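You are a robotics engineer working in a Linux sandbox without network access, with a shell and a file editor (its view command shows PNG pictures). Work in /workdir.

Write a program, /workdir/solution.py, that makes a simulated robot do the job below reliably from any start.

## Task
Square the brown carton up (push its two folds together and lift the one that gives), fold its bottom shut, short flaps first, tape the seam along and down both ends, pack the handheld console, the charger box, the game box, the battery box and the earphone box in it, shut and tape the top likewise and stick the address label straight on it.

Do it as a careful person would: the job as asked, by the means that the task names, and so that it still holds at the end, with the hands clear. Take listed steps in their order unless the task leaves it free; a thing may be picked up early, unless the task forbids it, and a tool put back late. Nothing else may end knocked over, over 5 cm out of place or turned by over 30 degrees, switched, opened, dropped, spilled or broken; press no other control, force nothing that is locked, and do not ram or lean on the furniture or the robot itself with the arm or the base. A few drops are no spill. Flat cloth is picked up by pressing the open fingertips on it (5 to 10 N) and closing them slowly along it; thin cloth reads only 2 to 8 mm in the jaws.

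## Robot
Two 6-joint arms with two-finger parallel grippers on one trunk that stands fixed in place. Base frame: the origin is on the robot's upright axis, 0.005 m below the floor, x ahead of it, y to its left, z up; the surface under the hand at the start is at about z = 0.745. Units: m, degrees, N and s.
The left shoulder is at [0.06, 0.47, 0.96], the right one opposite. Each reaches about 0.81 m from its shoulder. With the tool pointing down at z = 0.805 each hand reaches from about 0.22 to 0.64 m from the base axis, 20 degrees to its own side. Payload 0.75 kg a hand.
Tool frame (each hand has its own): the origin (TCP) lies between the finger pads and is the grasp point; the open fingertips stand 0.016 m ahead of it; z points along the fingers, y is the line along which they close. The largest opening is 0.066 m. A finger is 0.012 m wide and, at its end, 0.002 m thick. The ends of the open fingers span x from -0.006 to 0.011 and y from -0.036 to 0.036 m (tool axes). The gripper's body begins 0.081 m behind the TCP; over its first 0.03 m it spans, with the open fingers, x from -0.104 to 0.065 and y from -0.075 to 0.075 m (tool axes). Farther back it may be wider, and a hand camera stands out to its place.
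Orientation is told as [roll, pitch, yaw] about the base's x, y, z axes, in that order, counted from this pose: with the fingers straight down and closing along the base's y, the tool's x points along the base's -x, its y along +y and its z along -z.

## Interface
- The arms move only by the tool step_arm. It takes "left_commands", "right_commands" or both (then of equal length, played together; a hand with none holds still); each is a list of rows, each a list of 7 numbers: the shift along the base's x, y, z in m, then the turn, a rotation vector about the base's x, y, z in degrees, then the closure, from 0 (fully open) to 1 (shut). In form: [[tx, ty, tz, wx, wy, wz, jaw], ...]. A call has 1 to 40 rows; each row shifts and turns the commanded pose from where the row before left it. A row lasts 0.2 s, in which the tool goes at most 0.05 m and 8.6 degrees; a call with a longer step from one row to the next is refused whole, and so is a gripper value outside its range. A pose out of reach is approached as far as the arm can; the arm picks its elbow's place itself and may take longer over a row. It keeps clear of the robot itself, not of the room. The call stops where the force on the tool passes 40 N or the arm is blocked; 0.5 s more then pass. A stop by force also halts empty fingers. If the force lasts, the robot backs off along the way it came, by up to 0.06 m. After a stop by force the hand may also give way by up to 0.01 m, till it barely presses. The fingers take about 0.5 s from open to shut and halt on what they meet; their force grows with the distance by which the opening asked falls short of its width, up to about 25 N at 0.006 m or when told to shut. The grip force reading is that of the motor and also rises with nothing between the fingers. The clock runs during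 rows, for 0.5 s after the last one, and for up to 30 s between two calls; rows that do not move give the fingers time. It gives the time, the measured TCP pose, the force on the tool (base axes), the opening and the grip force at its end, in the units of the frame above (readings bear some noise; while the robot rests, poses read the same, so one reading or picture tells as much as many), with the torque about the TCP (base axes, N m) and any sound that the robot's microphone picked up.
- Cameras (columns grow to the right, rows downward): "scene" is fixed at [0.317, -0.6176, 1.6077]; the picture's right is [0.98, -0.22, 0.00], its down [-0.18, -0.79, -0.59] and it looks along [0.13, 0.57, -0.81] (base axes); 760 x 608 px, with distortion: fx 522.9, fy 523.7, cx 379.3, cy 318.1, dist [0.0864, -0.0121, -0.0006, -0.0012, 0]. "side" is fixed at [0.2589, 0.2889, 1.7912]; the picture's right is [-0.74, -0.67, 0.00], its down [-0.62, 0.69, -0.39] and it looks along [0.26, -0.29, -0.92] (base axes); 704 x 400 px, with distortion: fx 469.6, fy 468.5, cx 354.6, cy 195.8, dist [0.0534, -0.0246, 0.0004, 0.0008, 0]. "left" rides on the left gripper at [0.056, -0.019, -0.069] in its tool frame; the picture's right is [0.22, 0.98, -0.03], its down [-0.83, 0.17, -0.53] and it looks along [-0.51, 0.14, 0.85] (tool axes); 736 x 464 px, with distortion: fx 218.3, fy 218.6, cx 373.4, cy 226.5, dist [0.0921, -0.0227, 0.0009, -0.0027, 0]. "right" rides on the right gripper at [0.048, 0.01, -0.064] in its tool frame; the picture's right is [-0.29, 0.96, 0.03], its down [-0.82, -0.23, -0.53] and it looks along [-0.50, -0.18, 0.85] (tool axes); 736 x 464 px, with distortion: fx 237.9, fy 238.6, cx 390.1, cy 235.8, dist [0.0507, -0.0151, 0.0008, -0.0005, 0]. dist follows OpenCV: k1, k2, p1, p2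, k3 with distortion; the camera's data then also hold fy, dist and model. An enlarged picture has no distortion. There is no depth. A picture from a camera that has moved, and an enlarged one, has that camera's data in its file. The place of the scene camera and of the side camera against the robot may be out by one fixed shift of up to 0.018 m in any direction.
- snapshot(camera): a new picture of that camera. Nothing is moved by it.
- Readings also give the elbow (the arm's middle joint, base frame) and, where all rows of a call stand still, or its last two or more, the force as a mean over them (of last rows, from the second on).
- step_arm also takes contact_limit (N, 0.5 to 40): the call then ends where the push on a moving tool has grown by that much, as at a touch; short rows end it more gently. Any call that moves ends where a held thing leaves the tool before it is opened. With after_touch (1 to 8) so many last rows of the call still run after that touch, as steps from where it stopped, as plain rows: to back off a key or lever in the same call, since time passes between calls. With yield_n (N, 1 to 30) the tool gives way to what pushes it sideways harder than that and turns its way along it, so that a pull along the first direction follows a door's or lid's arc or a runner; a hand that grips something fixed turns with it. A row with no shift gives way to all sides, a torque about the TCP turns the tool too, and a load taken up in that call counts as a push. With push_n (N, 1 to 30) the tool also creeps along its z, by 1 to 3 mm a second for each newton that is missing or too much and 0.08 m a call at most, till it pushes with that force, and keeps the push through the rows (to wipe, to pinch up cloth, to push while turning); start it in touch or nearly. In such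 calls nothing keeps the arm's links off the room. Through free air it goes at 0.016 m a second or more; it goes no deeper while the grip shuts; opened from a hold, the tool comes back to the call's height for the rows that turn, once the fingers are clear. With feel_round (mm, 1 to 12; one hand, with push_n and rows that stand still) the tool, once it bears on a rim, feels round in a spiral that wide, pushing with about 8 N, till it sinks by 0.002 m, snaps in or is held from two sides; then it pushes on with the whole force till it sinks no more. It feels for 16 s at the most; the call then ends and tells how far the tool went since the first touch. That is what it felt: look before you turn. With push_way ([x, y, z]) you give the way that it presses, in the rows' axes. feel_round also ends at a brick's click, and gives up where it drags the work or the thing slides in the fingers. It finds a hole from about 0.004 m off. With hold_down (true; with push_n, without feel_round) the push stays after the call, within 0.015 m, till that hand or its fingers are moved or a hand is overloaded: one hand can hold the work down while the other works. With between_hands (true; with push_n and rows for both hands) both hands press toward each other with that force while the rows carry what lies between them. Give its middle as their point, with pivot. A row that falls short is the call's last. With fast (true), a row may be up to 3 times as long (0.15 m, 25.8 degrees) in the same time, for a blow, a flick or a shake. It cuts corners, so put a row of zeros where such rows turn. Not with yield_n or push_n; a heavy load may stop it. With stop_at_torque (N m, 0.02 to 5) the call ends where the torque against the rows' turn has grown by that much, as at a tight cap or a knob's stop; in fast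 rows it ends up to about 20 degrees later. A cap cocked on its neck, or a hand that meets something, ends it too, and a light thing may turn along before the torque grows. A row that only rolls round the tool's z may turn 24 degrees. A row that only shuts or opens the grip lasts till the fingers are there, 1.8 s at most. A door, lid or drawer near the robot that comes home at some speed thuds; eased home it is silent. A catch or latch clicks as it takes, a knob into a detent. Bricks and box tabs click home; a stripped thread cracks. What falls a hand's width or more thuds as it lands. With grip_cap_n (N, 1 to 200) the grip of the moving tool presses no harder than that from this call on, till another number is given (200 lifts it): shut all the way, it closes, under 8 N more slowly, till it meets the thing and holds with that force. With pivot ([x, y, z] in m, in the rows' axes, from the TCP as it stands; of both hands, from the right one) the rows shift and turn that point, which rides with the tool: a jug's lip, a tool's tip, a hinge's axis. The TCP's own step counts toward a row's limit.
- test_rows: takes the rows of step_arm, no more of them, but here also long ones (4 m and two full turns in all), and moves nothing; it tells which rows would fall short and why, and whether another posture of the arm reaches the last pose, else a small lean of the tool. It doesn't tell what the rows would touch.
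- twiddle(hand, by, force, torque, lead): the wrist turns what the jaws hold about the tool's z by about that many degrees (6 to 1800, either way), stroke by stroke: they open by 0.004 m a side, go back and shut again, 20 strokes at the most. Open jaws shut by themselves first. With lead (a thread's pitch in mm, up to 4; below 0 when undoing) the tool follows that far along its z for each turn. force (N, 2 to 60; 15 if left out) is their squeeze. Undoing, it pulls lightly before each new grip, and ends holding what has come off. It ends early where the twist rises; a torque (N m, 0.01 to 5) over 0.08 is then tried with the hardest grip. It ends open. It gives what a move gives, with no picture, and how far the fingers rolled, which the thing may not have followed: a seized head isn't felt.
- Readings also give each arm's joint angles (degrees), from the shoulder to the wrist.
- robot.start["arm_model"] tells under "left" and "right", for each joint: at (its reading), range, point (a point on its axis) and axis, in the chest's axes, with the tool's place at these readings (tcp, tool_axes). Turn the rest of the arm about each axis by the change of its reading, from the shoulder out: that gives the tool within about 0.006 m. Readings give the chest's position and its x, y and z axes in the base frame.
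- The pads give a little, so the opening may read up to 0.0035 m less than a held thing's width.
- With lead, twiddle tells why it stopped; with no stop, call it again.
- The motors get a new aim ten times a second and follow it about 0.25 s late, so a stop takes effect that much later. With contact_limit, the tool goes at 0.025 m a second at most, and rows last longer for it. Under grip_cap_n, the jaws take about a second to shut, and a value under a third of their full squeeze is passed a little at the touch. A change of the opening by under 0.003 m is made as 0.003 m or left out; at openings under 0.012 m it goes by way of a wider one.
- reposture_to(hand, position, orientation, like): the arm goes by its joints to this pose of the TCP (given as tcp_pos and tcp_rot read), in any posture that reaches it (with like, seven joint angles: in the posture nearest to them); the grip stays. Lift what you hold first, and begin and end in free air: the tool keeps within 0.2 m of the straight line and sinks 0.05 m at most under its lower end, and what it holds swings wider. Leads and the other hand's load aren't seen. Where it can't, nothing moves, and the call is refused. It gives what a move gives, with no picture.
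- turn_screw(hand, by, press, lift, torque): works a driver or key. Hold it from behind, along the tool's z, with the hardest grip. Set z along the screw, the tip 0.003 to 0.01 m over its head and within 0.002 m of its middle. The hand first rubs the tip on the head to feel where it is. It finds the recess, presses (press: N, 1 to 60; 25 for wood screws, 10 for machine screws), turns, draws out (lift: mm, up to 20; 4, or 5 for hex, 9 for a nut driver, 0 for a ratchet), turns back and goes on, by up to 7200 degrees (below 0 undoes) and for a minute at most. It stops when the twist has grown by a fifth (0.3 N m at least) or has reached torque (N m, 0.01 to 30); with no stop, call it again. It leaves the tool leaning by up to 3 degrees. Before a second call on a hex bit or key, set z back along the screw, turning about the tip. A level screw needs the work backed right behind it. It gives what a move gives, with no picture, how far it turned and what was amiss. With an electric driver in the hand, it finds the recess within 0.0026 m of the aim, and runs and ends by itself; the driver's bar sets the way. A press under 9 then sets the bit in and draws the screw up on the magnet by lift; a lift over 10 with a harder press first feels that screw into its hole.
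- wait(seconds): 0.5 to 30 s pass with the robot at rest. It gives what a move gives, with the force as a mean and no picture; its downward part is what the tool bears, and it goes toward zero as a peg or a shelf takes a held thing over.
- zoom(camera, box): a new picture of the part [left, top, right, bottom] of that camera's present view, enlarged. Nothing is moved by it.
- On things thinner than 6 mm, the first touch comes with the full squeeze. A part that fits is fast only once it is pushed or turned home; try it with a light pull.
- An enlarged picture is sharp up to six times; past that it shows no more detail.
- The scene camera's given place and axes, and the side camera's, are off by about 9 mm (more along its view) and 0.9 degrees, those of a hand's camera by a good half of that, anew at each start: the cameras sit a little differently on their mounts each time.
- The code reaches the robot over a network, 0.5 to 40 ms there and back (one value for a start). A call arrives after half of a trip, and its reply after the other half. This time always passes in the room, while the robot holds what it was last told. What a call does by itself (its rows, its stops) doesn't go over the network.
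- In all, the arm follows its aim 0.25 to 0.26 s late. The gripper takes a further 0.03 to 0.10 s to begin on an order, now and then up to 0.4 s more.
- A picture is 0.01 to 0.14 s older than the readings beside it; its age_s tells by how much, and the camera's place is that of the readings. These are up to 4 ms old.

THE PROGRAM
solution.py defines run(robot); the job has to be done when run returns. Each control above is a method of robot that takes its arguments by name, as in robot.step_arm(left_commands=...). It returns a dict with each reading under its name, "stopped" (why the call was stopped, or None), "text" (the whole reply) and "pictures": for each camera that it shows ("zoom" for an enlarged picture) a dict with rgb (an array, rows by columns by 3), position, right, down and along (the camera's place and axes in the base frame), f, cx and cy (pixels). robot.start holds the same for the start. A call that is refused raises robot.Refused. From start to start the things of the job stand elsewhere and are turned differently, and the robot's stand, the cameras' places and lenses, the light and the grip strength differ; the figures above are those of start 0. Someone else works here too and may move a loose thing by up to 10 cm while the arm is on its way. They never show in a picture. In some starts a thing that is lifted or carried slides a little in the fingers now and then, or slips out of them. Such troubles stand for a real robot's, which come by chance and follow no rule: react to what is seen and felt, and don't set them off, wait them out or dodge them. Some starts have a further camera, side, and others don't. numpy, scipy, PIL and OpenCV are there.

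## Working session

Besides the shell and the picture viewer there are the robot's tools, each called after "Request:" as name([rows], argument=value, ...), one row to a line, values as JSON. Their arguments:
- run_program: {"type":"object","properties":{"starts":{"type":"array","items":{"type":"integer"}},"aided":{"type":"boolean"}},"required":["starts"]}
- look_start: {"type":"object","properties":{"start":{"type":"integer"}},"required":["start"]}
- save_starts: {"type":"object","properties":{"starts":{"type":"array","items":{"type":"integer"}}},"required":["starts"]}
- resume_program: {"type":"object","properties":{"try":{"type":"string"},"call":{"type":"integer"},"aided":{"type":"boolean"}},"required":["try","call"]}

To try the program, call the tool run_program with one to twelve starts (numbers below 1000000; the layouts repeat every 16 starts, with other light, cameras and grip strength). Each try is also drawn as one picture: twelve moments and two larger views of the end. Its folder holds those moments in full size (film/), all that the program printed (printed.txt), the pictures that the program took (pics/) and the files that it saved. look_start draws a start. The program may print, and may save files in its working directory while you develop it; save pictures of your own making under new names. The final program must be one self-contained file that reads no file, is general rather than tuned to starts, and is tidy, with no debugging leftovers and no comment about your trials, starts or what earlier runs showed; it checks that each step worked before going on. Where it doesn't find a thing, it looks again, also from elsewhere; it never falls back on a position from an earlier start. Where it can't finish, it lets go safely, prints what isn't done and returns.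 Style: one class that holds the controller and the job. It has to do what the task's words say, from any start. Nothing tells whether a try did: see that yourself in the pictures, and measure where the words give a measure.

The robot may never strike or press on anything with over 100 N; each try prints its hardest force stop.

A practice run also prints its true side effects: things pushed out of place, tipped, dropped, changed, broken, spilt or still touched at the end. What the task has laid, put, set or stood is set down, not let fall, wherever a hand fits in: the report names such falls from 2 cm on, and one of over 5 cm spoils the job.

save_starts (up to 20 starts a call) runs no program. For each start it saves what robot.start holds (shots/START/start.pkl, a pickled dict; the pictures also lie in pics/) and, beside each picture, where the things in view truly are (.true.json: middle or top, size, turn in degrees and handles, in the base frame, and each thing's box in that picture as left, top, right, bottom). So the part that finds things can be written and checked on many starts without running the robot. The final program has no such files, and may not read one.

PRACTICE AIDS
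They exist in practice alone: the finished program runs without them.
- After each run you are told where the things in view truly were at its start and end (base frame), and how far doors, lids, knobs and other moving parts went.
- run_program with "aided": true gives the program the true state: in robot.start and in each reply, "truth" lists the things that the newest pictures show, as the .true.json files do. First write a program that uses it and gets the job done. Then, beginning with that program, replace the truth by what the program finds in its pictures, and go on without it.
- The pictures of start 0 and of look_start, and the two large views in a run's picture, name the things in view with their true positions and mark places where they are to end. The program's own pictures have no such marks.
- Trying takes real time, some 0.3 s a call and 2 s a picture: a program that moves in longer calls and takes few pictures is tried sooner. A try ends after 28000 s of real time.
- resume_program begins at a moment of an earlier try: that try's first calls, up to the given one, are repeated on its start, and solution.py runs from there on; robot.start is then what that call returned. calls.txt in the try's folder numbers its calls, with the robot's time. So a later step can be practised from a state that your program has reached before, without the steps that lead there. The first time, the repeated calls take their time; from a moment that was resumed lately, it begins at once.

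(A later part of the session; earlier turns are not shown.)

```bash
cd /workdir && ls && wc -l src/*.py dev/*.py && cat src/a_head.py
```

```text
dev
pics
runs
shots
solution.py
src
start0
tmp
tools
   142 src/a2_sight.py
   234 src/a_head.py
   226 src/b_core.py
    29 src/c_see.py
   390 src/d_job.py
    25 dev/e1.py
    10 dev/e10.py
    15 dev/e11.py
    12 dev/e12.py
    13 dev/e13.py
    10 dev/e14.py
    18 dev/e15.py
    15 dev/e16.py
    16 dev/e17.py
    10 dev/e18.py
    22 dev/e19.py
    20 dev/e2.py
    12 dev/e20.py
    10 dev/e21.py
    24 dev/e22.py
    10 dev/e23.py
    23 dev/e24.py
    16 dev/e25.py
    16 dev/e26.py
    24 dev/e3.py
    14 dev/e4.py
    16 dev/e5.py
     7 dev/e6.py
     8 dev/e7.py
    12 dev/e8.py
    11 dev/e9.py
   152 dev/harness.py
    25 dev/kin.py
    60 dev/lib0.py
   179 dev/lib1.py
  1826 total
"""Erects, packs, tapes and labels a carton with two soft-jointed arms.

Places are in the base frame (m) and angles in degrees. A hand's place is the
point midway between its fingertips.
"""
from collections import namedtuple

import cv2
import numpy as np
from scipy import sparse
from scipy.sparse.csgraph import connected_components
from scipy.spatial.transform import Rotation

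X, Y, Z = np.eye(3)
HANDS = ("left", "right")
SIDE = {"left": 1, "right": -1}

# The arms: links, joint ranges, and how the soft joints trail their command.
SHOULDER = {hand: np.array([0.06, 0.47 * SIDE[hand], 0.96]) for hand in HANDS}
UPPER_ARM, FOREARM, HAND, TIP = np.array([0.0595, 0, 0.3]), 0.3, 0.2157, 0.016
MIRROR = {"left": np.array([-1, 1, 1, -1, 1, -1]), "right": np.ones(6)}
LOWEST = np.array([-170, -100, 22, -172, 10, -173])
HIGHEST = np.array([170, 68, 172, 172, 123, 173])
GIVE = np.array([0.35, 0.216, 0.25, 0.65, 0.4, 3.0])  # degrees per N m
SAG = np.array([0, 0.21, 0.11, 0.48, 0.25, 0])  # degrees per N m of the arm's own weight
STICTION = np.array([0.15, 0.6, 0.42, 0.16, 0.22, 0.2])  # degrees
DRAG = np.array([0.15, 0.8, 1.05, 0.04, 0.17, 0.01])  # N m of friction in the force reading
DOWN = np.diag([-1.0, 1, -1])

# Postures (right arm; mirrored for the left) from which the hand cameras see the leaflet and the table.
SURVEY = [(75, -10, 110, -45, 65, 40), (60, 5, 135, -115, 40, 105), (80, 10, 135, -80, 85, 20), (40, 20, 100, -80, 40, -40),
          (80, -5, 120, -85, 60, -130), (0, -25, 140, 45, 25, -150), (-15, 0, 110, 70, 60, -110), (-10, 15, 60, 30, 95, -125),
          (20, 25, 95, 95, 30, -60), (-15, -30, 130, 65, 95, -5), (20, 20, 80, 70, 45, 75), (-5, -25, 135, 105, 45, 125)]

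# The carton: its walls and flaps, and the spots (x, y, heading of the seam) where both hands reach it.
LONG, SHORT, DEEP, FLAP = 0.224, 0.153, 0.101, 0.075
LYING, ABREAST, ASLANT = (0.468, 0.065, -90), (0.425, 0.055, -90), (0.42, -0.015, -39)

# The tape gun in its own axes: toward the roller, toward the roll's side, and up as it lies.
ROLLER, ROLL, GRIP = np.array([0.1415, -0.0505, 0]), np.array([0.037, 0.009, 0]), np.array([-0.036, -0.017, -0.014])
GUN_WEIGHT, GUN_HOLD, GUN_GIVE = 4.5, 0.45, 12  # N; N m that the fingers bear, and degrees per N m beyond that

BOARD, LABEL = (0.24, 0.34), (0.114, 0.076)

# What is packed: usual size, hue, and berth along and across the seam. Those that share a berth are stacked.
ITEMS = {"handheld console": ((0.121, 0.053, 0.0195), 185, (-0.069, 0)), "charger box": ((0.065, 0.048, 0.034), 220, (0, -0.034)),
         "game box": ((0.07, 0.052, 0.018), 0, (0.069, 0.018)), "battery box": ((0.06, 0.04, 0.02), 50, (0, 0.036)),
         "earphone box": ((0.052, 0.052, 0.026), 130, (0, 0.036))}

# Fitting shapes to pictures: the contrast of a faint edge, and for each round the blur (mm), the step (mm) and the tries kept.
FAINT, BLURS = 0.2, (7, 3, 1)
ROUNDS = [(7, 8, 40), (7, 6, 30), (7, 5, 30), (3, 4, 20), (3, 3, 12), (3, 3, 8), (3, 2, 6), (1, 2, 4), (1, 1, 2), (1, 1, 1), (1, 0.5, 1), (1, 0.5, 1)]

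Aim = namedtuple("Aim", "place axes jaw push", defaults=(None,) * 4)
Arm = namedtuple("Arm", "place axes elbow wrist points hinges")
View = namedtuple("View", "camera place axes focal centre lens rgb")


def unit(v):
    return np.asarray(v, float) / np.linalg.norm(v, axis=-1, keepdims=True)


def lean(a, b, degrees):
    """The direction a, leaned toward the perpendicular direction b."""
    angle = np.radians(degrees)[..., None]
    return np.cos(angle) * a + np.sin(angle) * b


def turn(vector):
    """The matrix of a rotation vector in degrees."""
    return Rotation.from_rotvec(np.radians(vector)).as_matrix()


def turn_of(matrix):
    return np.degrees(Rotation.from_matrix(matrix).as_rotvec())


def heading(v):
    return np.degrees(np.arctan2(v[1], v[0]))


def wrap(degrees, period=360):
    return (degrees + period / 2) % period - period / 2


def tool(along, closing):
    """Tool axes with the fingers along one direction and closing along another."""
    z = unit(along)
    y = unit(closing - z * np.dot(closing, z))
    return np.column_stack([np.cross(y, z), y, z])


def level(yaw):
    """The level directions along a heading and to the left of it."""
    return lean(X, Y, yaw), lean(Y, -X, yaw)


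def facing(way, tilt, roll=0):
    """Tool axes that point down and, by the tilt, along a level way, with the fingers spread across it."""
    return turn(roll * way) @ tool(lean(-Z, way, tilt), np.cross(Z, way))


def outside(spot, size, points):
    """How far points lie outside a level rectangle at a spot."""
    local = (np.asarray(points)[..., :2] - spot[:2]) @ np.transpose(level(spot[2]))[:2]
    return (np.abs(local) - np.divide(size[:2], 2)).max(-1)


def outline(spot, size, count=5):
    """Points (x, y) spread over a level rectangle at a spot."""
    a, b = np.meshgrid(*[np.linspace(-0.5, 0.5, count)] * 2)
    return spot[:2] + np.column_stack([a.ravel(), b.ravel()]) * size[:2] @ np.array(level(spot[2]))[:, :2]


def forward(hand, q):
    """The arm at joint angles q, with a point on each joint's axis and that axis."""
    base, upper, fore, roll, pitch, spin = turn(np.array([Z, Y, Y, Z, Y, Z]) * np.asarray(q)[:, None])
    upper = base @ upper
    fore = upper @ fore
    roll = fore @ roll
    axes = roll @ pitch @ spin
    elbow = SHOULDER[hand] + upper @ UPPER_ARM
    wrist = elbow + FOREARM * fore[:, 2]
    return Arm(wrist + HAND * axes[:, 2], axes, elbow, wrist,
               np.array([SHOULDER[hand], SHOULDER[hand], elbow, wrist, wrist, wrist]),
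               np.array([Z, upper[:, 1], upper[:, 1], fore[:, 2], roll[:, 1], axes[:, 2]]))


def inverse(hand, place, axes):
    """Joint angles for a pose; out of reach, those of the stretched arm."""
    wrist = place - HAND * axes[:, 2] - SHOULDER[hand]
    upper, crank = np.linalg.norm(UPPER_ARM), np.arctan2(UPPER_ARM[0], UPPER_ARM[2])
    bend = np.arccos(np.clip((wrist @ wrist - upper ** 2 - FOREARM ** 2) / (2 * upper * FOREARM), -1, 1))
    lift = np.arctan2(np.hypot(*wrist[:2]), wrist[2]) - np.arctan2(FOREARM * np.sin(bend), upper + FOREARM * np.cos(bend))
    m = (turn(Z * heading(wrist)) @ turn(Y * np.degrees(lift + bend))).T @ axes
    return np.degrees([np.arctan2(wrist[1], wrist[0]), lift - crank, bend + crank, np.arctan2(m[1, 2], m[0, 2]),
                       np.arccos(np.clip(m[2, 2], -1, 1)), np.arctan2(m[2, 1], -m[2, 0])])


def leeway(q):
    """Degrees by which a posture keeps off the joints' ends and the singular postures."""
    return min(np.min(q - LOWEST), np.min(HIGHEST - q))


def jacobian(arm):
    """Joint torques for a unit force (first three columns) and torque at the fingertips."""
    return np.hstack([np.cross(arm.hinges, arm.place - arm.points), arm.hinges])


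def own_weight(arm):
    """Joint torques of the arm's own weight."""
    masses = ((arm.elbow, 8, 2), (arm.wrist, 4, 3), (arm.wrist + 0.1 * arm.axes[:, 2], 8, 6))
    return sum(np.cross(arm.hinges, at - arm.points) @ (-weight * Z) * (np.arange(6) < joints) for at, weight, joints in masses)


def project(view, points):
    """Pixels of points; those behind or beside the camera land far outside the picture."""
    local = (points - view.place).astype(np.float32) @ view.axes.astype(np.float32)
    depth = np.maximum(local[..., 2], 1e-4)
    x, y = np.clip(local[..., 0] / depth, -9, 9), np.clip(local[..., 1] / depth, -9, 9)
    k1, k2, p1, p2 = view.lens[:4]
    r = np.minimum(x * x + y * y, 3.5)
    gain = 1 + k1 * r + k2 * r * r
    return np.stack([(x * gain + 2 * p1 * x * y + p2 * (r + 2 * x * x)) * view.focal[0] + view.centre[0],
                     (y * gain + 2 * p2 * x * y + p1 * (r + 2 * y * y)) * view.focal[1] + view.centre[1]], -1)


def in_sight(view, points, pixels):
    height, width = view.rgb.shape[:2]
    return ((pixels[..., 0] > 3) & (pixels[..., 0] < width - 4) & (pixels[..., 1] > 3) & (pixels[..., 1] < height - 4)
            & (unit(points - view.place) @ view.axes[:, 2] > 0.5))


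def resample(view, points):
    """The colours at a grid of points, and which of these are in the picture."""
    pixels = project(view, points)
    return cv2.remap(view.rgb, pixels, None, cv2.INTER_CUBIC, borderMode=cv2.BORDER_REPLICATE), in_sight(view, points, pixels)


def grid(middle, across, down, half_width, half_height, step):
    a, b = np.meshgrid(np.arange(-half_width, half_width, step), np.arange(-half_height, half_height, step))
    return middle + a[..., None] * across + b[..., None] * down


def landmarks(view, plane):
    """Features of a picture laid flat on a plane: their places on it, and their descriptors."""
    middle, across, down, half_width, half_height = plane
    points = grid(*plane, 0.001)
    flat, seen = resample(view, points)
    flat = cv2.cvtColor(flat, cv2.COLOR_RGB2GRAY)
    seen &= np.abs(unit(points - view.place) @ np.cross(across, down)) > 0.3
    sift = cv2.SIFT_create(700, 3, 0.025, enable_precise_upscale=True)
    keys = list({key.pt: key for key in sift.detect(flat, seen.astype(np.uint8)) if key.size < 25}.values())
    for key in keys:
        key.angle = 0
    if len(keys) < 10:
        return np.zeros((0, 3)), np.zeros((0, 128))
    keys, codes = sift.compute(flat, keys)
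    at = np.array([key.pt for key in keys]) * 0.001 - [half_width, half_height]
    return middle + at @ np.array([across, down]), np.sqrt(codes / np.maximum(codes.sum(1, keepdims=True), 1))


def pair_up(views, marks, flat):
    """Index pairs of the landmarks that two views share."""
    (points_a, codes_a), (points_b, codes_b) = marks
    if len(points_a) and len(points_b):
        unlike = 2 - 2 * codes_a @ codes_b.T
        unlike[(points_a ** 2).sum(1)[:, None] + (points_b ** 2).sum(1) - 2 * points_a @ points_b.T > 0.16 ** 2] = 2
        b, best = unlike.argmin(1), np.partition(unlike, 1, 1)
        a = np.flatnonzero((best[:, 0] < np.minimum(0.6 * best[:, 1], 0.2)) & (unlike.argmin(0)[b] == np.arange(len(b))))
        if len(a) >= 10:
            rays = [(points - view.place) @ view.axes for view, points in zip(views, (points_a[a], points_b[b[a]]))]
            rays = [ray[:, :2] / ray[:, 2:] for ray in rays]
            agree = (cv2.findHomography(*rays, cv2.RANSAC, 0.005) if flat
                     else cv2.findEssentialMat(*rays, np.eye(3), cv2.RANSAC, 0.99, 0.004))[1]
            if agree is not None and agree.sum() >= 10:
                return np.column_stack([a, b[a]])[agree.ravel() > 0]
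    return np.zeros((0, 2), int)


def sightings(views):
    """Landmarks seen from three views or more: each sighting's view, landmark and rough place."""
    leaflet = (np.array([0.8, 0.08, 0.87]), -Y, -unit([0.6, 0, 0.8]), 0.42, 0.28)
    table = (np.array([0.48, 0.03, 0.785]), -Y, -X, 0.62, 0.28)
    marks = [landmarks(view, plane) for plane in (leaflet, table) for view in views]
    first, n = np.cumsum([0] + [len(points) for points, _ in marks]), len(views)
    links = np.vstack([pair_up((views[a % n], views[b % n]), (marks[a], marks[b]), a < n) + first[[a, b]]
                       for a in range(2 * n) for b in range(a - a % n, a)])
    which = connected_components(sparse.coo_matrix((np.ones(len(links)), links.T), (first[-1],) * 2), False)[1]
    seen_from = np.repeat(np.arange(2 * n) % n, np.diff(first))
    count, distinct = np.bincount(which), np.bincount(np.unique(which * n + seen_from) // n)
    keep = ((count >= 3) & (distinct >= 0.9 * count))[which]
    return seen_from[keep], np.unique(which[keep], return_inverse=True)[1], np.vstack([points for points, _ in marks])[keep]
```

```bash
cd /workdir && cat src/a2_sight.py src/b_core.py
```

```text
def facing_view(view, at, half):
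    """The view as a lens without distortion would give it that looks straight at a place, with a pixel to each mm there."""
    axes = tool(at - view.place, view.axes[:, 1])
    rgb, seen = resample(view, grid(at, *axes.T[:2], half, half, 0.001))
    return View(view.camera, view.place, axes, (1000 * np.linalg.norm(at - view.place),) * 2, (1000 * half,) * 2, [0] * 4, rgb * seen[..., None])


def edge_fields(view):
    """For each of the blurs, how clearly an edge runs through each pixel, as a complex number at twice the edge's angle."""
    logs = np.log(cv2.GaussianBlur(view.rgb.astype(np.float32), None, 1) + 15)
    logs += 1.5 * (logs - logs.mean(2, keepdims=True))
    slope = cv2.Sobel(logs, -1, 0, 1) - 1j * cv2.Sobel(logs, -1, 1, 0)
    field = (slope ** 2).mean(2) / ((np.abs(slope) ** 2).mean(2) + FAINT ** 2)
    field *= cv2.erode(view.rgb.any(2).astype(np.uint8), np.ones((11, 11)), borderValue=0)
    field = np.dstack([field.real, field.imag])
    fields = {blur: np.hypot(blur, 1.5) / 1.5 * (cv2.GaussianBlur(field, None, blur) - cv2.blur(field, (6 * blur + 13,) * 2)) for blur in BLURS}
    return {blur: np.pad(field[1:-1, 1:-1] @ np.complex64([1, 1j]), 1) for blur, field in fields.items()}


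def unhidden(view, plates, points):
    """Which points no plate (a parallelogram, by its corners) hides from a view."""
    sides = np.stack([plates[:, 1] - plates[:, 0], plates[:, 3] - plates[:, 0], view.place - plates[:, 0]], 1)
    near = points + 0.012 * unit(view.place - points)
    local = np.einsum("...pi,pij->...pj", near[..., None, :] - plates[:, 0], np.linalg.pinv(sides))
    return ~((local[..., 2] < 0) & (np.abs(local[..., :2] / (1 - local[..., 2:]) - 0.5) < 0.49).all(-1)).any(-1)


def edges_of(plates):
    return np.stack([plates, np.roll(plates, -1, -2)], -2).reshape(len(plates), -1, 2, 3)


def fit(views, shape, guess, spread, count=3000):
    """The parameters of a shape under which its edges best match those in the views, and how well they do (0 to 1).

    The shape turns rows of parameters into line segments and the plates that hide them."""
    rng, guess, spread = np.random.default_rng(0), np.array(guess, float), np.array(spread, float)
    lines = shape(np.vstack([guess, guess + np.diag(spread) / 100]))[0]
    lever = 100 * np.abs(lines[1:] - lines[0]).max((1, 2, 3))
    middle, lengths = lines[0].mean((0, 1)), np.linalg.norm(lines[0, :, 1] - lines[0, :, 0], axis=1)
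    views = [facing_view(view, middle, round(np.linalg.norm(lines[0] - middle, axis=2).max() + spread[0] + 0.02, 2)) for view in views]
    fields = [edge_fields(view) for view in views]
    counts = np.ceil(200 * lengths / lengths.sum()).astype(int)
    line, share = np.repeat(np.arange(len(counts)), counts), np.float32(np.concatenate([(np.arange(n) + rng.uniform(0.2, 0.8)) / n for n in counts]))

    def scores(tries, blur):
        lines, plates = shape(tries)
        points = lines[0, line, 0] + share[:, None] * (lines[0, line, 1] - lines[0, line, 0])
        total, weight = 0, 0
        for view, field in zip(views, fields):
            shown = unhidden(view, plates[0], points)
            local = np.float32((lines - view.place) @ view.axes)
            ends = (local[..., 0] + 1j * local[..., 1]) * np.float32(view.focal[0]) / np.maximum(local[..., 2], 0.01)
            run = ends[..., 1] - ends[..., 0]
            pixels = ends[:, line[shown], 0] + share[shown] * run[:, line[shown]]
            row, column = (np.clip(part + np.float32(view.centre[0] + 0.5), 0, len(view.rgb) - 1).astype(np.int32) for part in (pixels.imag, pixels.real))
            total += (field[blur][row, column] * ((run.conj() / (np.abs(run) + 1e-3)) ** 2)[:, line[shown]]).real.sum(1)
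            weight += (shown & in_sight(view, points, project(view, points))).sum()
        return total / max(weight, 1)

    best = guess[None]
    tries = guess + spread * rng.uniform(-1, 1, (count, len(guess))) * np.minimum(rng.uniform(0, 6, (count, 1)), 1)
    for blur, step, keep in ROUNDS:
        tries = np.vstack([best, np.clip(tries, guess - spread, guess + spread)])
        score = scores(tries, blur)
        order = np.argsort(-score)
        cells = np.round((tries[order] - guess)[:, :3] / np.maximum(spread[:3], 1e-9) * lever[:3] / (step / 1000))
        best = tries[order[np.sort(np.unique(cells, axis=0, return_index=True)[1])[:keep]]]
        noise = rng.normal(size=(400, len(guess))) * (rng.random((400, len(guess))) < 3 / (len(guess) + 1))
        tries = best[np.arange(400) % len(best)] + noise * spread * np.minimum(step / 1000 / np.maximum(lever, 1e-9), 0.5)
    return best[0], score.max()


def placed(rows, points, height=0.0):
    """Points in a thing's own axes (one set for each row, or one for all) at the spots with which the rows begin."""
    axes = np.stack([*level(rows[:, 2]), np.tile(Z, (len(rows), 1))], 1)
    flat = np.reshape(points, (len(points), -1, 3)) @ axes + (rows[:, :3] * [1, 1, 0] + np.multiply.outer(height, Z))[:, None]
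    return flat.reshape(len(rows), *np.shape(points)[1:])


def swept(start, end, by):
    """The plates that segments sweep."""
    return np.stack(np.broadcast_arrays(start, end, end + by, start + by), -2)


def block(low, high):
    """The top and the sides of an upright block."""
    ring = np.array([[low[0], low[1], low[2]], [high[0], low[1], low[2]], [high[0], high[1], low[2]], [low[0], high[1], low[2]]], float)
    rise = (high[2] - low[2]) * Z
    return np.vstack([[ring + rise], swept(ring, np.roll(ring, -1, 0), rise)])


def circle(middle, radius, count=18):
    ring = middle + radius * level(np.linspace(0, 360, count + 1))[0]
    return np.stack([ring[:-1], ring[1:]], 1)


def sleeve_shape(rows):
    """The carton as it lies on one wall: x, y, heading, the angle of the side walls, and the table's height."""
    rise = 0.152 * lean(X, Z, rows[:, 3])[:, None] * np.array([[0], [0], [1], [1]])
    ring = LONG / 2 * np.outer([-1, 1, 1, -1], X) + rise + 0.003 * Z
    plates = placed(rows, swept(ring - 0.126 * Y, np.roll(ring, -1, 1) - 0.126 * Y, 0.252 * Y), rows[:, 4])
    return edges_of(plates), plates


def carton_shape(rows, table, rim):
    """The standing carton: x, y, heading, shear, and the angles of the near, far, left and right flap."""
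    along, across = np.tile(X, (len(rows), 1)), level(rows[:, 3])[1]
    ring = np.stack([a * (LONG / 2 + 0.001) * along + b * (SHORT / 2 + 0.002) * across for a, b in ((-1, -1), (-1, 1), (1, 1), (1, -1))], 1) + rim * Z
    start, end = ring[:, [0, 2, 1, 3]], ring[:, [1, 3, 2, 0]]
    hinge = unit(end - start)
    flaps = swept(start + 0.004 * hinge, end - 0.004 * hinge, FLAP * lean(Z, np.cross(hinge, Z), rows[:, 4:]))
    flaps[:, :2] -= 0.003 * Z
    plates = placed(rows, np.hstack([swept(start, end, -rim * Z), flaps]), table)
    return edges_of(plates), plates


def item_shape(rows, size, table):
    """An item: x, y, heading, its size as a share of the usual one, and the height of its foot."""
    plates = placed(rows, np.multiply.outer(rows[:, 3], block((-0.5, -0.5, 0), (0.5, 0.5, 1)) * size), table + rows[:, 4])
    return edges_of(plates), plates


def gun_body():
    """The gun's lines and plates in its own axes."""
    handle = block((-0.153, -0.027, -0.015), (-0.024, -0.007, 0.015))
    roll = circle(ROLL + 0.024 * Z, 0.054)
    lines = [edges_of(handle[None, :1])[0], edges_of(handle[None, :1])[0] - 0.03 * Z, roll, roll - 0.048 * Z, circle(ROLL + 0.024 * Z, 0.0375), *[circle(ROLLER + 0.026 * Z, 0.012, 10)] * 3]
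    return np.vstack(lines), np.vstack([handle, swept(roll[:, 0], roll[:, 1], -0.048 * Z)])


def feeder_body():
    """The lines and plates of the feeder with its label, in the label's axes."""
    label = block((-LABEL[0] / 2, -LABEL[1] / 2, 0), (LABEL[0] / 2, LABEL[1] / 2, 0))[:1]
    feeder = block((-0.026, -0.058, -0.075), (0.084, 0.058, -0.003))
    return edges_of(np.vstack([label, label, label, feeder[:1]])[None])[0], np.vstack([label, feeder])


def rigid_shape(body, rows):
    """A rigid body that lies level: x, y, heading and height."""
    return [placed(rows, part[None], rows[:, 3]) for part in body]



class Job:
    """The controller of both arms, their eyes, and the steps of the job."""

    def __init__(self, robot):
        self.robot = robot
        self.now = robot.start
        self.sounds = []
        self.first = {camera: (camera, picture, self.reading(camera) if camera in HANDS else None)
                      for camera, picture in robot.start["pictures"].items()}
        self.fixed = [camera for camera in self.first if camera not in HANDS]
        self.offset = {hand: np.zeros(6) for hand in HANDS}  # true minus read joint angles
        self.mount = {camera: np.zeros(6) for camera in (*HANDS, *self.fixed)}  # true minus given seat (mm, degrees)
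        self.jaw = {hand: 0.0 for hand in HANDS}
        self.load = {hand: 0.0 for hand in HANDS}
        self.squeeze = 200
        self.goal, self.command, self.push, self.way = {}, {}, {}, {}
        for hand in HANDS:
            self.take_over(hand)

    # ------------------------------------------------------------------ arms

    def call(self, control, **arguments):
        reply = getattr(self.robot, control)(**arguments)
        if "left_tcp_pos" in reply:
            self.now = reply
        for line in reply["text"].splitlines():
            if line.startswith("heard:"):
                self.sounds += line[6:].replace(",", " ").split()
        return reply

    def reading(self, hand):
        """The hand's place and axes as the motors tell them."""
        axes = Rotation.from_euler("xyz", self.now[hand + "_tcp_rot"], degrees=True).as_matrix() @ DOWN
        return self.now[hand + "_tcp_pos"] + TIP * axes[:, 2], axes

    def joints(self, hand):
        return inverse(hand, *self.reading(hand)) + self.offset[hand]

    def pose(self, hand):
        return forward(hand, self.joints(hand))

    def width(self, hand):
        return self.now[hand + "_width"]

    def force(self, hand):
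        """The force on the hand, without its load and the joints' friction."""
        arm = self.pose(hand)
        friction = DRAG + [0, 0.085 * abs(own_weight(arm)[1]), 0, 0, 0, 0]
        phantom = np.linalg.lstsq(jacobian(arm), self.way[hand] * friction, rcond=None)[0][:3]
        return self.now[hand + "_wrist_force"] + phantom + self.load[hand] * Z

    def lead(self, hand, q):
        """The TCP command under which the arm stands at q, given its load, push and way of motion."""
        arm = forward(hand, q)
        torque, weight = jacobian(arm)[:, :3] @ (self.push[hand] + self.load[hand] * Z), own_weight(arm)
        stiction = STICTION + [0, 0.07 * abs(weight[1] - torque[1]), 0, 0, 0, 0]
        arm = forward(hand, q - self.offset[hand] - SAG * weight + stiction * self.way[hand] + GIVE * torque)
        return arm.place - TIP * arm.axes[:, 2], arm.axes

    def take_over(self, hand):
        """Starts afresh from where the arm has come to rest under its weight."""
        self.goal[hand] = self.joints(hand)
        self.push[hand] = np.zeros(3)
        self.way[hand] = np.clip(SAG * own_weight(self.pose(hand)) / STICTION, -1, 1)
        self.command[hand] = self.lead(hand, self.goal[hand])

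    def trim(self, hand, share=0.6):
        """Corrects the book-kept command by where the arm stands in free air."""
        (place, axes), (seen_place, seen_axes) = self.command[hand], self.lead(hand, self.joints(hand))
        self.command[hand] = place + share * (seen_place - place), turn(share * turn_of(seen_axes @ axes.T)) @ axes

    def play(self, paths):
        """Runs lists of (joint angles, jaw, push), one for each hand that moves, side by side."""
        for hand, path in paths.items():
            postures = np.array([self.goal[hand]] + [step[0] for step in path])
            if min(map(leeway, postures)) < min(0, leeway(postures[0]) - 1) or np.abs(np.diff(postures, axis=0)).max() > 40:
                raise RuntimeError(f"the {hand} hand cannot get to {forward(hand, postures[-1]).place.round(2)}")
        rows = {hand: [] for hand in paths}
        for i in range(max(map(len, paths.values()))):
            steps = {}
            for hand, path in paths.items():
                q, self.jaw[hand], self.push[hand] = path[min(i, len(path) - 1)]
                self.way[hand] = np.clip(self.way[hand] + (q - self.goal[hand]) / 0.08, -1, 1)
                self.goal[hand] = q
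                (old_place, old_axes), (place, axes) = self.command[hand], self.lead(hand, q)
                steps[hand], self.command[hand] = np.r_[place - old_place, turn_of(axes @ old_axes.T)], (place, axes)
            parts = 1 + int(max(max(np.linalg.norm(s[:3]) / 0.0499, np.linalg.norm(s[3:]) / 8.55) for s in steps.values()))
            for hand in paths:
                rows[hand] += [[*(steps[hand] / parts).tolist(), float(self.jaw[hand])]] * parts
        for i in range(0, max(map(len, rows.values())), 40):
            reply = self.call("step_arm", grip_cap_n=self.squeeze, **{hand + "_commands": rows[hand][i:i + 40] for hand in rows})
            stopped = reply["stopped"] or "".join(line for line in reply["text"].splitlines() if "out of reach" in line)
            if stopped:
                for hand in HANDS if "force" in stopped else paths:
                    self.take_over(hand)
                raise RuntimeError(f"the arms were stopped: {stopped}")

    def path(self, hand, aims, shares, wristwise=False):
        """Postures along straight lines through the aims; shares tells for each leg how far along it each one lies."""
        q, jaw, push, path = self.goal[hand], self.jaw[hand], self.push[hand], []
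        for aim, leg in zip(aims, shares):
            start = forward(hand, q)
            place, axes = (old if new is None else new for old, new in zip(start[:2], aim))
            end, end_push = inverse(hand, place, axes), push if aim.push is None else aim.push * np.ones(3)
            jaw, swing = jaw if aim.jaw is None else aim.jaw, turn_of(axes @ start.axes.T)
            for share in leg:
                at = start.place + share * (place - start.place)
                between = q + share * (end - q) if wristwise else inverse(hand, at, turn(share * swing) @ start.axes)
                for _ in range(5 * wristwise):
                    arm = forward(hand, between)
                    slope = jacobian(arm)[:3, :3]
                    between[:3] += np.degrees(np.linalg.solve(slope @ slope.T + 1e-4 * np.eye(3), slope @ (at - arm.place)))
                    between[2] = max(between[2], min(q[2], end[2], 50))
                path.append((between, jaw, push + share * (end_push - push)))
            q, push = end, end_push
        return path

    def move(self, left=None, right=None, speed=0.1, spin=30, wristwise=False):
        """Takes the hands through their aims, leg by leg together, at so many m and degrees a second at most.

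        Wristwise, the wrist's joints turn evenly; otherwise the tool does."""
        aims = {hand: aim if isinstance(aim, list) else [aim] for hand, aim in zip(HANDS, (left, right)) if aim is not None}
        seconds = np.zeros(max(map(len, aims.values())))
        for hand in aims:
            ends = [(self.goal[hand], None, self.push[hand])] + self.path(hand, aims[hand], [[1]] * len(seconds))
            for i, ((q, _, push), (end, _, end_push)) in enumerate(zip(ends, ends[1:])):
                a, b = forward(hand, q), forward(hand, end)
                swing = max(np.linalg.norm(turn_of(b.axes @ a.axes.T)), np.abs(end - q).max() * (1 if wristwise else 0.6))
                seconds[i] = max(seconds[i], np.linalg.norm(b.place - a.place) / speed, swing / spin, np.linalg.norm(end_push - push) / 20)
        shares = [np.linspace(0, 1, 2 + int(time / 0.201))[1:] for time in seconds]
        self.play({hand: self.path(hand, aims[hand], shares, wristwise) for hand in aims})

    def fly(self, left=None, right=None, speed=0.2, spin=38):
        """A move through free air, which ends at rest and corrects the command by what is read there."""
        aims = {hand: (aim if isinstance(aim, list) else [aim]) + [Aim()] for hand, aim in zip(HANDS, (left, right)) if aim is not None}
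        self.move(**aims, speed=speed, spin=spin, wristwise=True)
        for hand in aims:
            self.trim(hand)

    def together(self, pairs, **pace):
        """Takes both hands through a list of (left aim, right aim)."""
        self.move(*map(list, zip(*pairs)), **pace)

    def shifted(self, hand, by, jaw=None):
        """The aim that lies so far from the present one, without any push."""
        return Aim(forward(hand, self.goal[hand]).place + by, None, jaw, 0)

    def grip(self, hand, jaw, seconds=0.8):
        self.move(**{hand: [Aim(jaw=jaw)] * round(seconds / 0.2)})

    # ------------------------------------------------------------------ cameras

    def shoot(self, camera, at=None, half=None):
        """A picture with the pose read beside it; a fixed camera's may be enlarged round a place."""
        if at is None:
            picture = self.call("snapshot", camera=camera)["pictures"][camera]
        else:
            whole = self.view(*self.first[camera])
            size = np.array(whole.rgb.shape[1::-1])
            reach = np.minimum(whole.focal[0] * half / np.linalg.norm(at - whole.place) * size / size[1], size / 2)
            middle = np.clip(project(whole, at), reach, size - reach)
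            picture = self.call("zoom", camera=camera, box=[int(edge) for edge in (*(middle - reach), *(middle + reach))])["pictures"]["zoom"]
        return camera, picture, self.reading(camera) if camera in HANDS else None

    def view(self, camera, picture, reading):
        """The picture with the camera's true place and axes."""
        place = np.array(picture["position"])
        axes = Rotation.from_matrix(np.column_stack([picture["right"], picture["down"], picture["along"]])).as_matrix()
        shift, twist = self.mount[camera][:3] / 1000, turn(self.mount[camera][3:])
        if reading is None:
            place, axes = place + shift, twist @ axes
        else:
            arm = forward(camera, inverse(camera, *reading) + self.offset[camera])
            place, axes = arm.place + arm.axes @ ((place - reading[0]) @ reading[1] + shift), arm.axes @ twist @ reading[1].T @ axes
        return View(camera, place, axes, (float(picture["f"]), float(picture.get("fy", picture["f"]))),
                    (float(picture["cx"]), float(picture["cy"])), [float(k) for k in picture.get("dist", [0] * 4)], picture["rgb"])

    def adjust(self, shots):
        """Finds the joints' offsets and the cameras' seats under which all pictures show the same room.

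        Returns for each camera how many of its sightings agree."""
        views = [self.view(*shot) for shot in shots]
        seen_from, which, rough = sightings(views)
        places, axes = (np.array(column) for column in list(zip(*views))[1:3])
        rays = np.einsum("ni,nij->nj", unit(rough - places[seen_from]), axes[seen_from])
        noise = np.array([max(0.5 / view.focal[0], 0.0006) for view in views])[seen_from]
        guess = np.column_stack([np.bincount(which, column) for column in rough.T]) / np.bincount(which)[:, None]
        points = guess.copy()
        unknowns = [(hand, self.offset[hand], i, spread) for hand in HANDS for i, spread in enumerate((1.5, 0.3, 0.3, 3, 3, 3))]
        unknowns += [(camera, seat, i, spread * (1 if camera in HANDS else 2)) for camera, seat in self.mount.items()
                     for i, spread in enumerate((5, 5, 5, 0.4, 0.4, 0.4))]
        prior = np.array([spread ** -2.0 for *_, spread in unknowns])
        for step in range(25):
            views = [self.view(*shot) for shot in shots]
            places, axes = (np.array(column) for column in list(zip(*views))[1:3])
            if step % 8 == 0:
                effect = np.zeros((len(views), 6, len(unknowns)))
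                for k, (camera, values, i, _) in enumerate(unknowns):
                    values[i] += 0.01
                    for v in (v for v, view in enumerate(views) if view.camera == camera):
                        moved = self.view(*shots[v])
                        effect[v, :, k] = np.r_[moved.place - places[v], np.radians(turn_of(moved.axes @ axes[v].T))] / 0.01
                    values[i] -= 0.01
            seen = np.einsum("nij,nj->ni", axes[seen_from], rays)
            reach = points[which] - places[seen_from]
            miss = unit(reach) - seen
            error, tolerance = np.linalg.norm(miss, axis=1) / noise, max(1.2, 40 * 0.75 ** step)
            weight = (1 / (1 + (error / tolerance) ** 2) / noise / tolerance)[:, None, None]
            by_point = weight * (np.eye(3) - seen[:, :, None] * seen[:, None]) / np.linalg.norm(reach, axis=1)[:, None, None]
            by_view = np.concatenate([-by_point, weight * np.cross(np.eye(3), seen[:, None])], 2)
            a = np.column_stack([(by_view @ effect[seen_from]).reshape(-1, len(unknowns)), (weight[:, 0] * miss).ravel()])
            b = sparse.bsr_matrix((by_point, which, np.arange(len(which) + 1)))
            firmness = np.tile(100.0 * np.eye(3), (len(points), 1, 1))
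            np.add.at(firmness, which, by_point @ by_point)
            coupling = b.T @ a
            coupling[:, -1] += 100 * (points - guess).ravel()
            follow = np.linalg.solve(firmness, coupling.reshape(len(points), 3, -1)).reshape(coupling.shape)
            normal = a.T @ a - coupling.T @ follow
            now = np.array([values[i] for _, values, i, _ in unknowns])
            change = -np.linalg.solve(normal[:-1, :-1] + np.diag(prior), normal[:-1, -1] + prior * now)
            points -= (follow @ np.r_[change, 1]).reshape(-1, 3)
            for (_, values, i, _), by in zip(unknowns, change):
                values[i] += by
        return {camera: int(sum(views[v].camera == camera for v in seen_from[error < 2])) for camera in self.mount}
```

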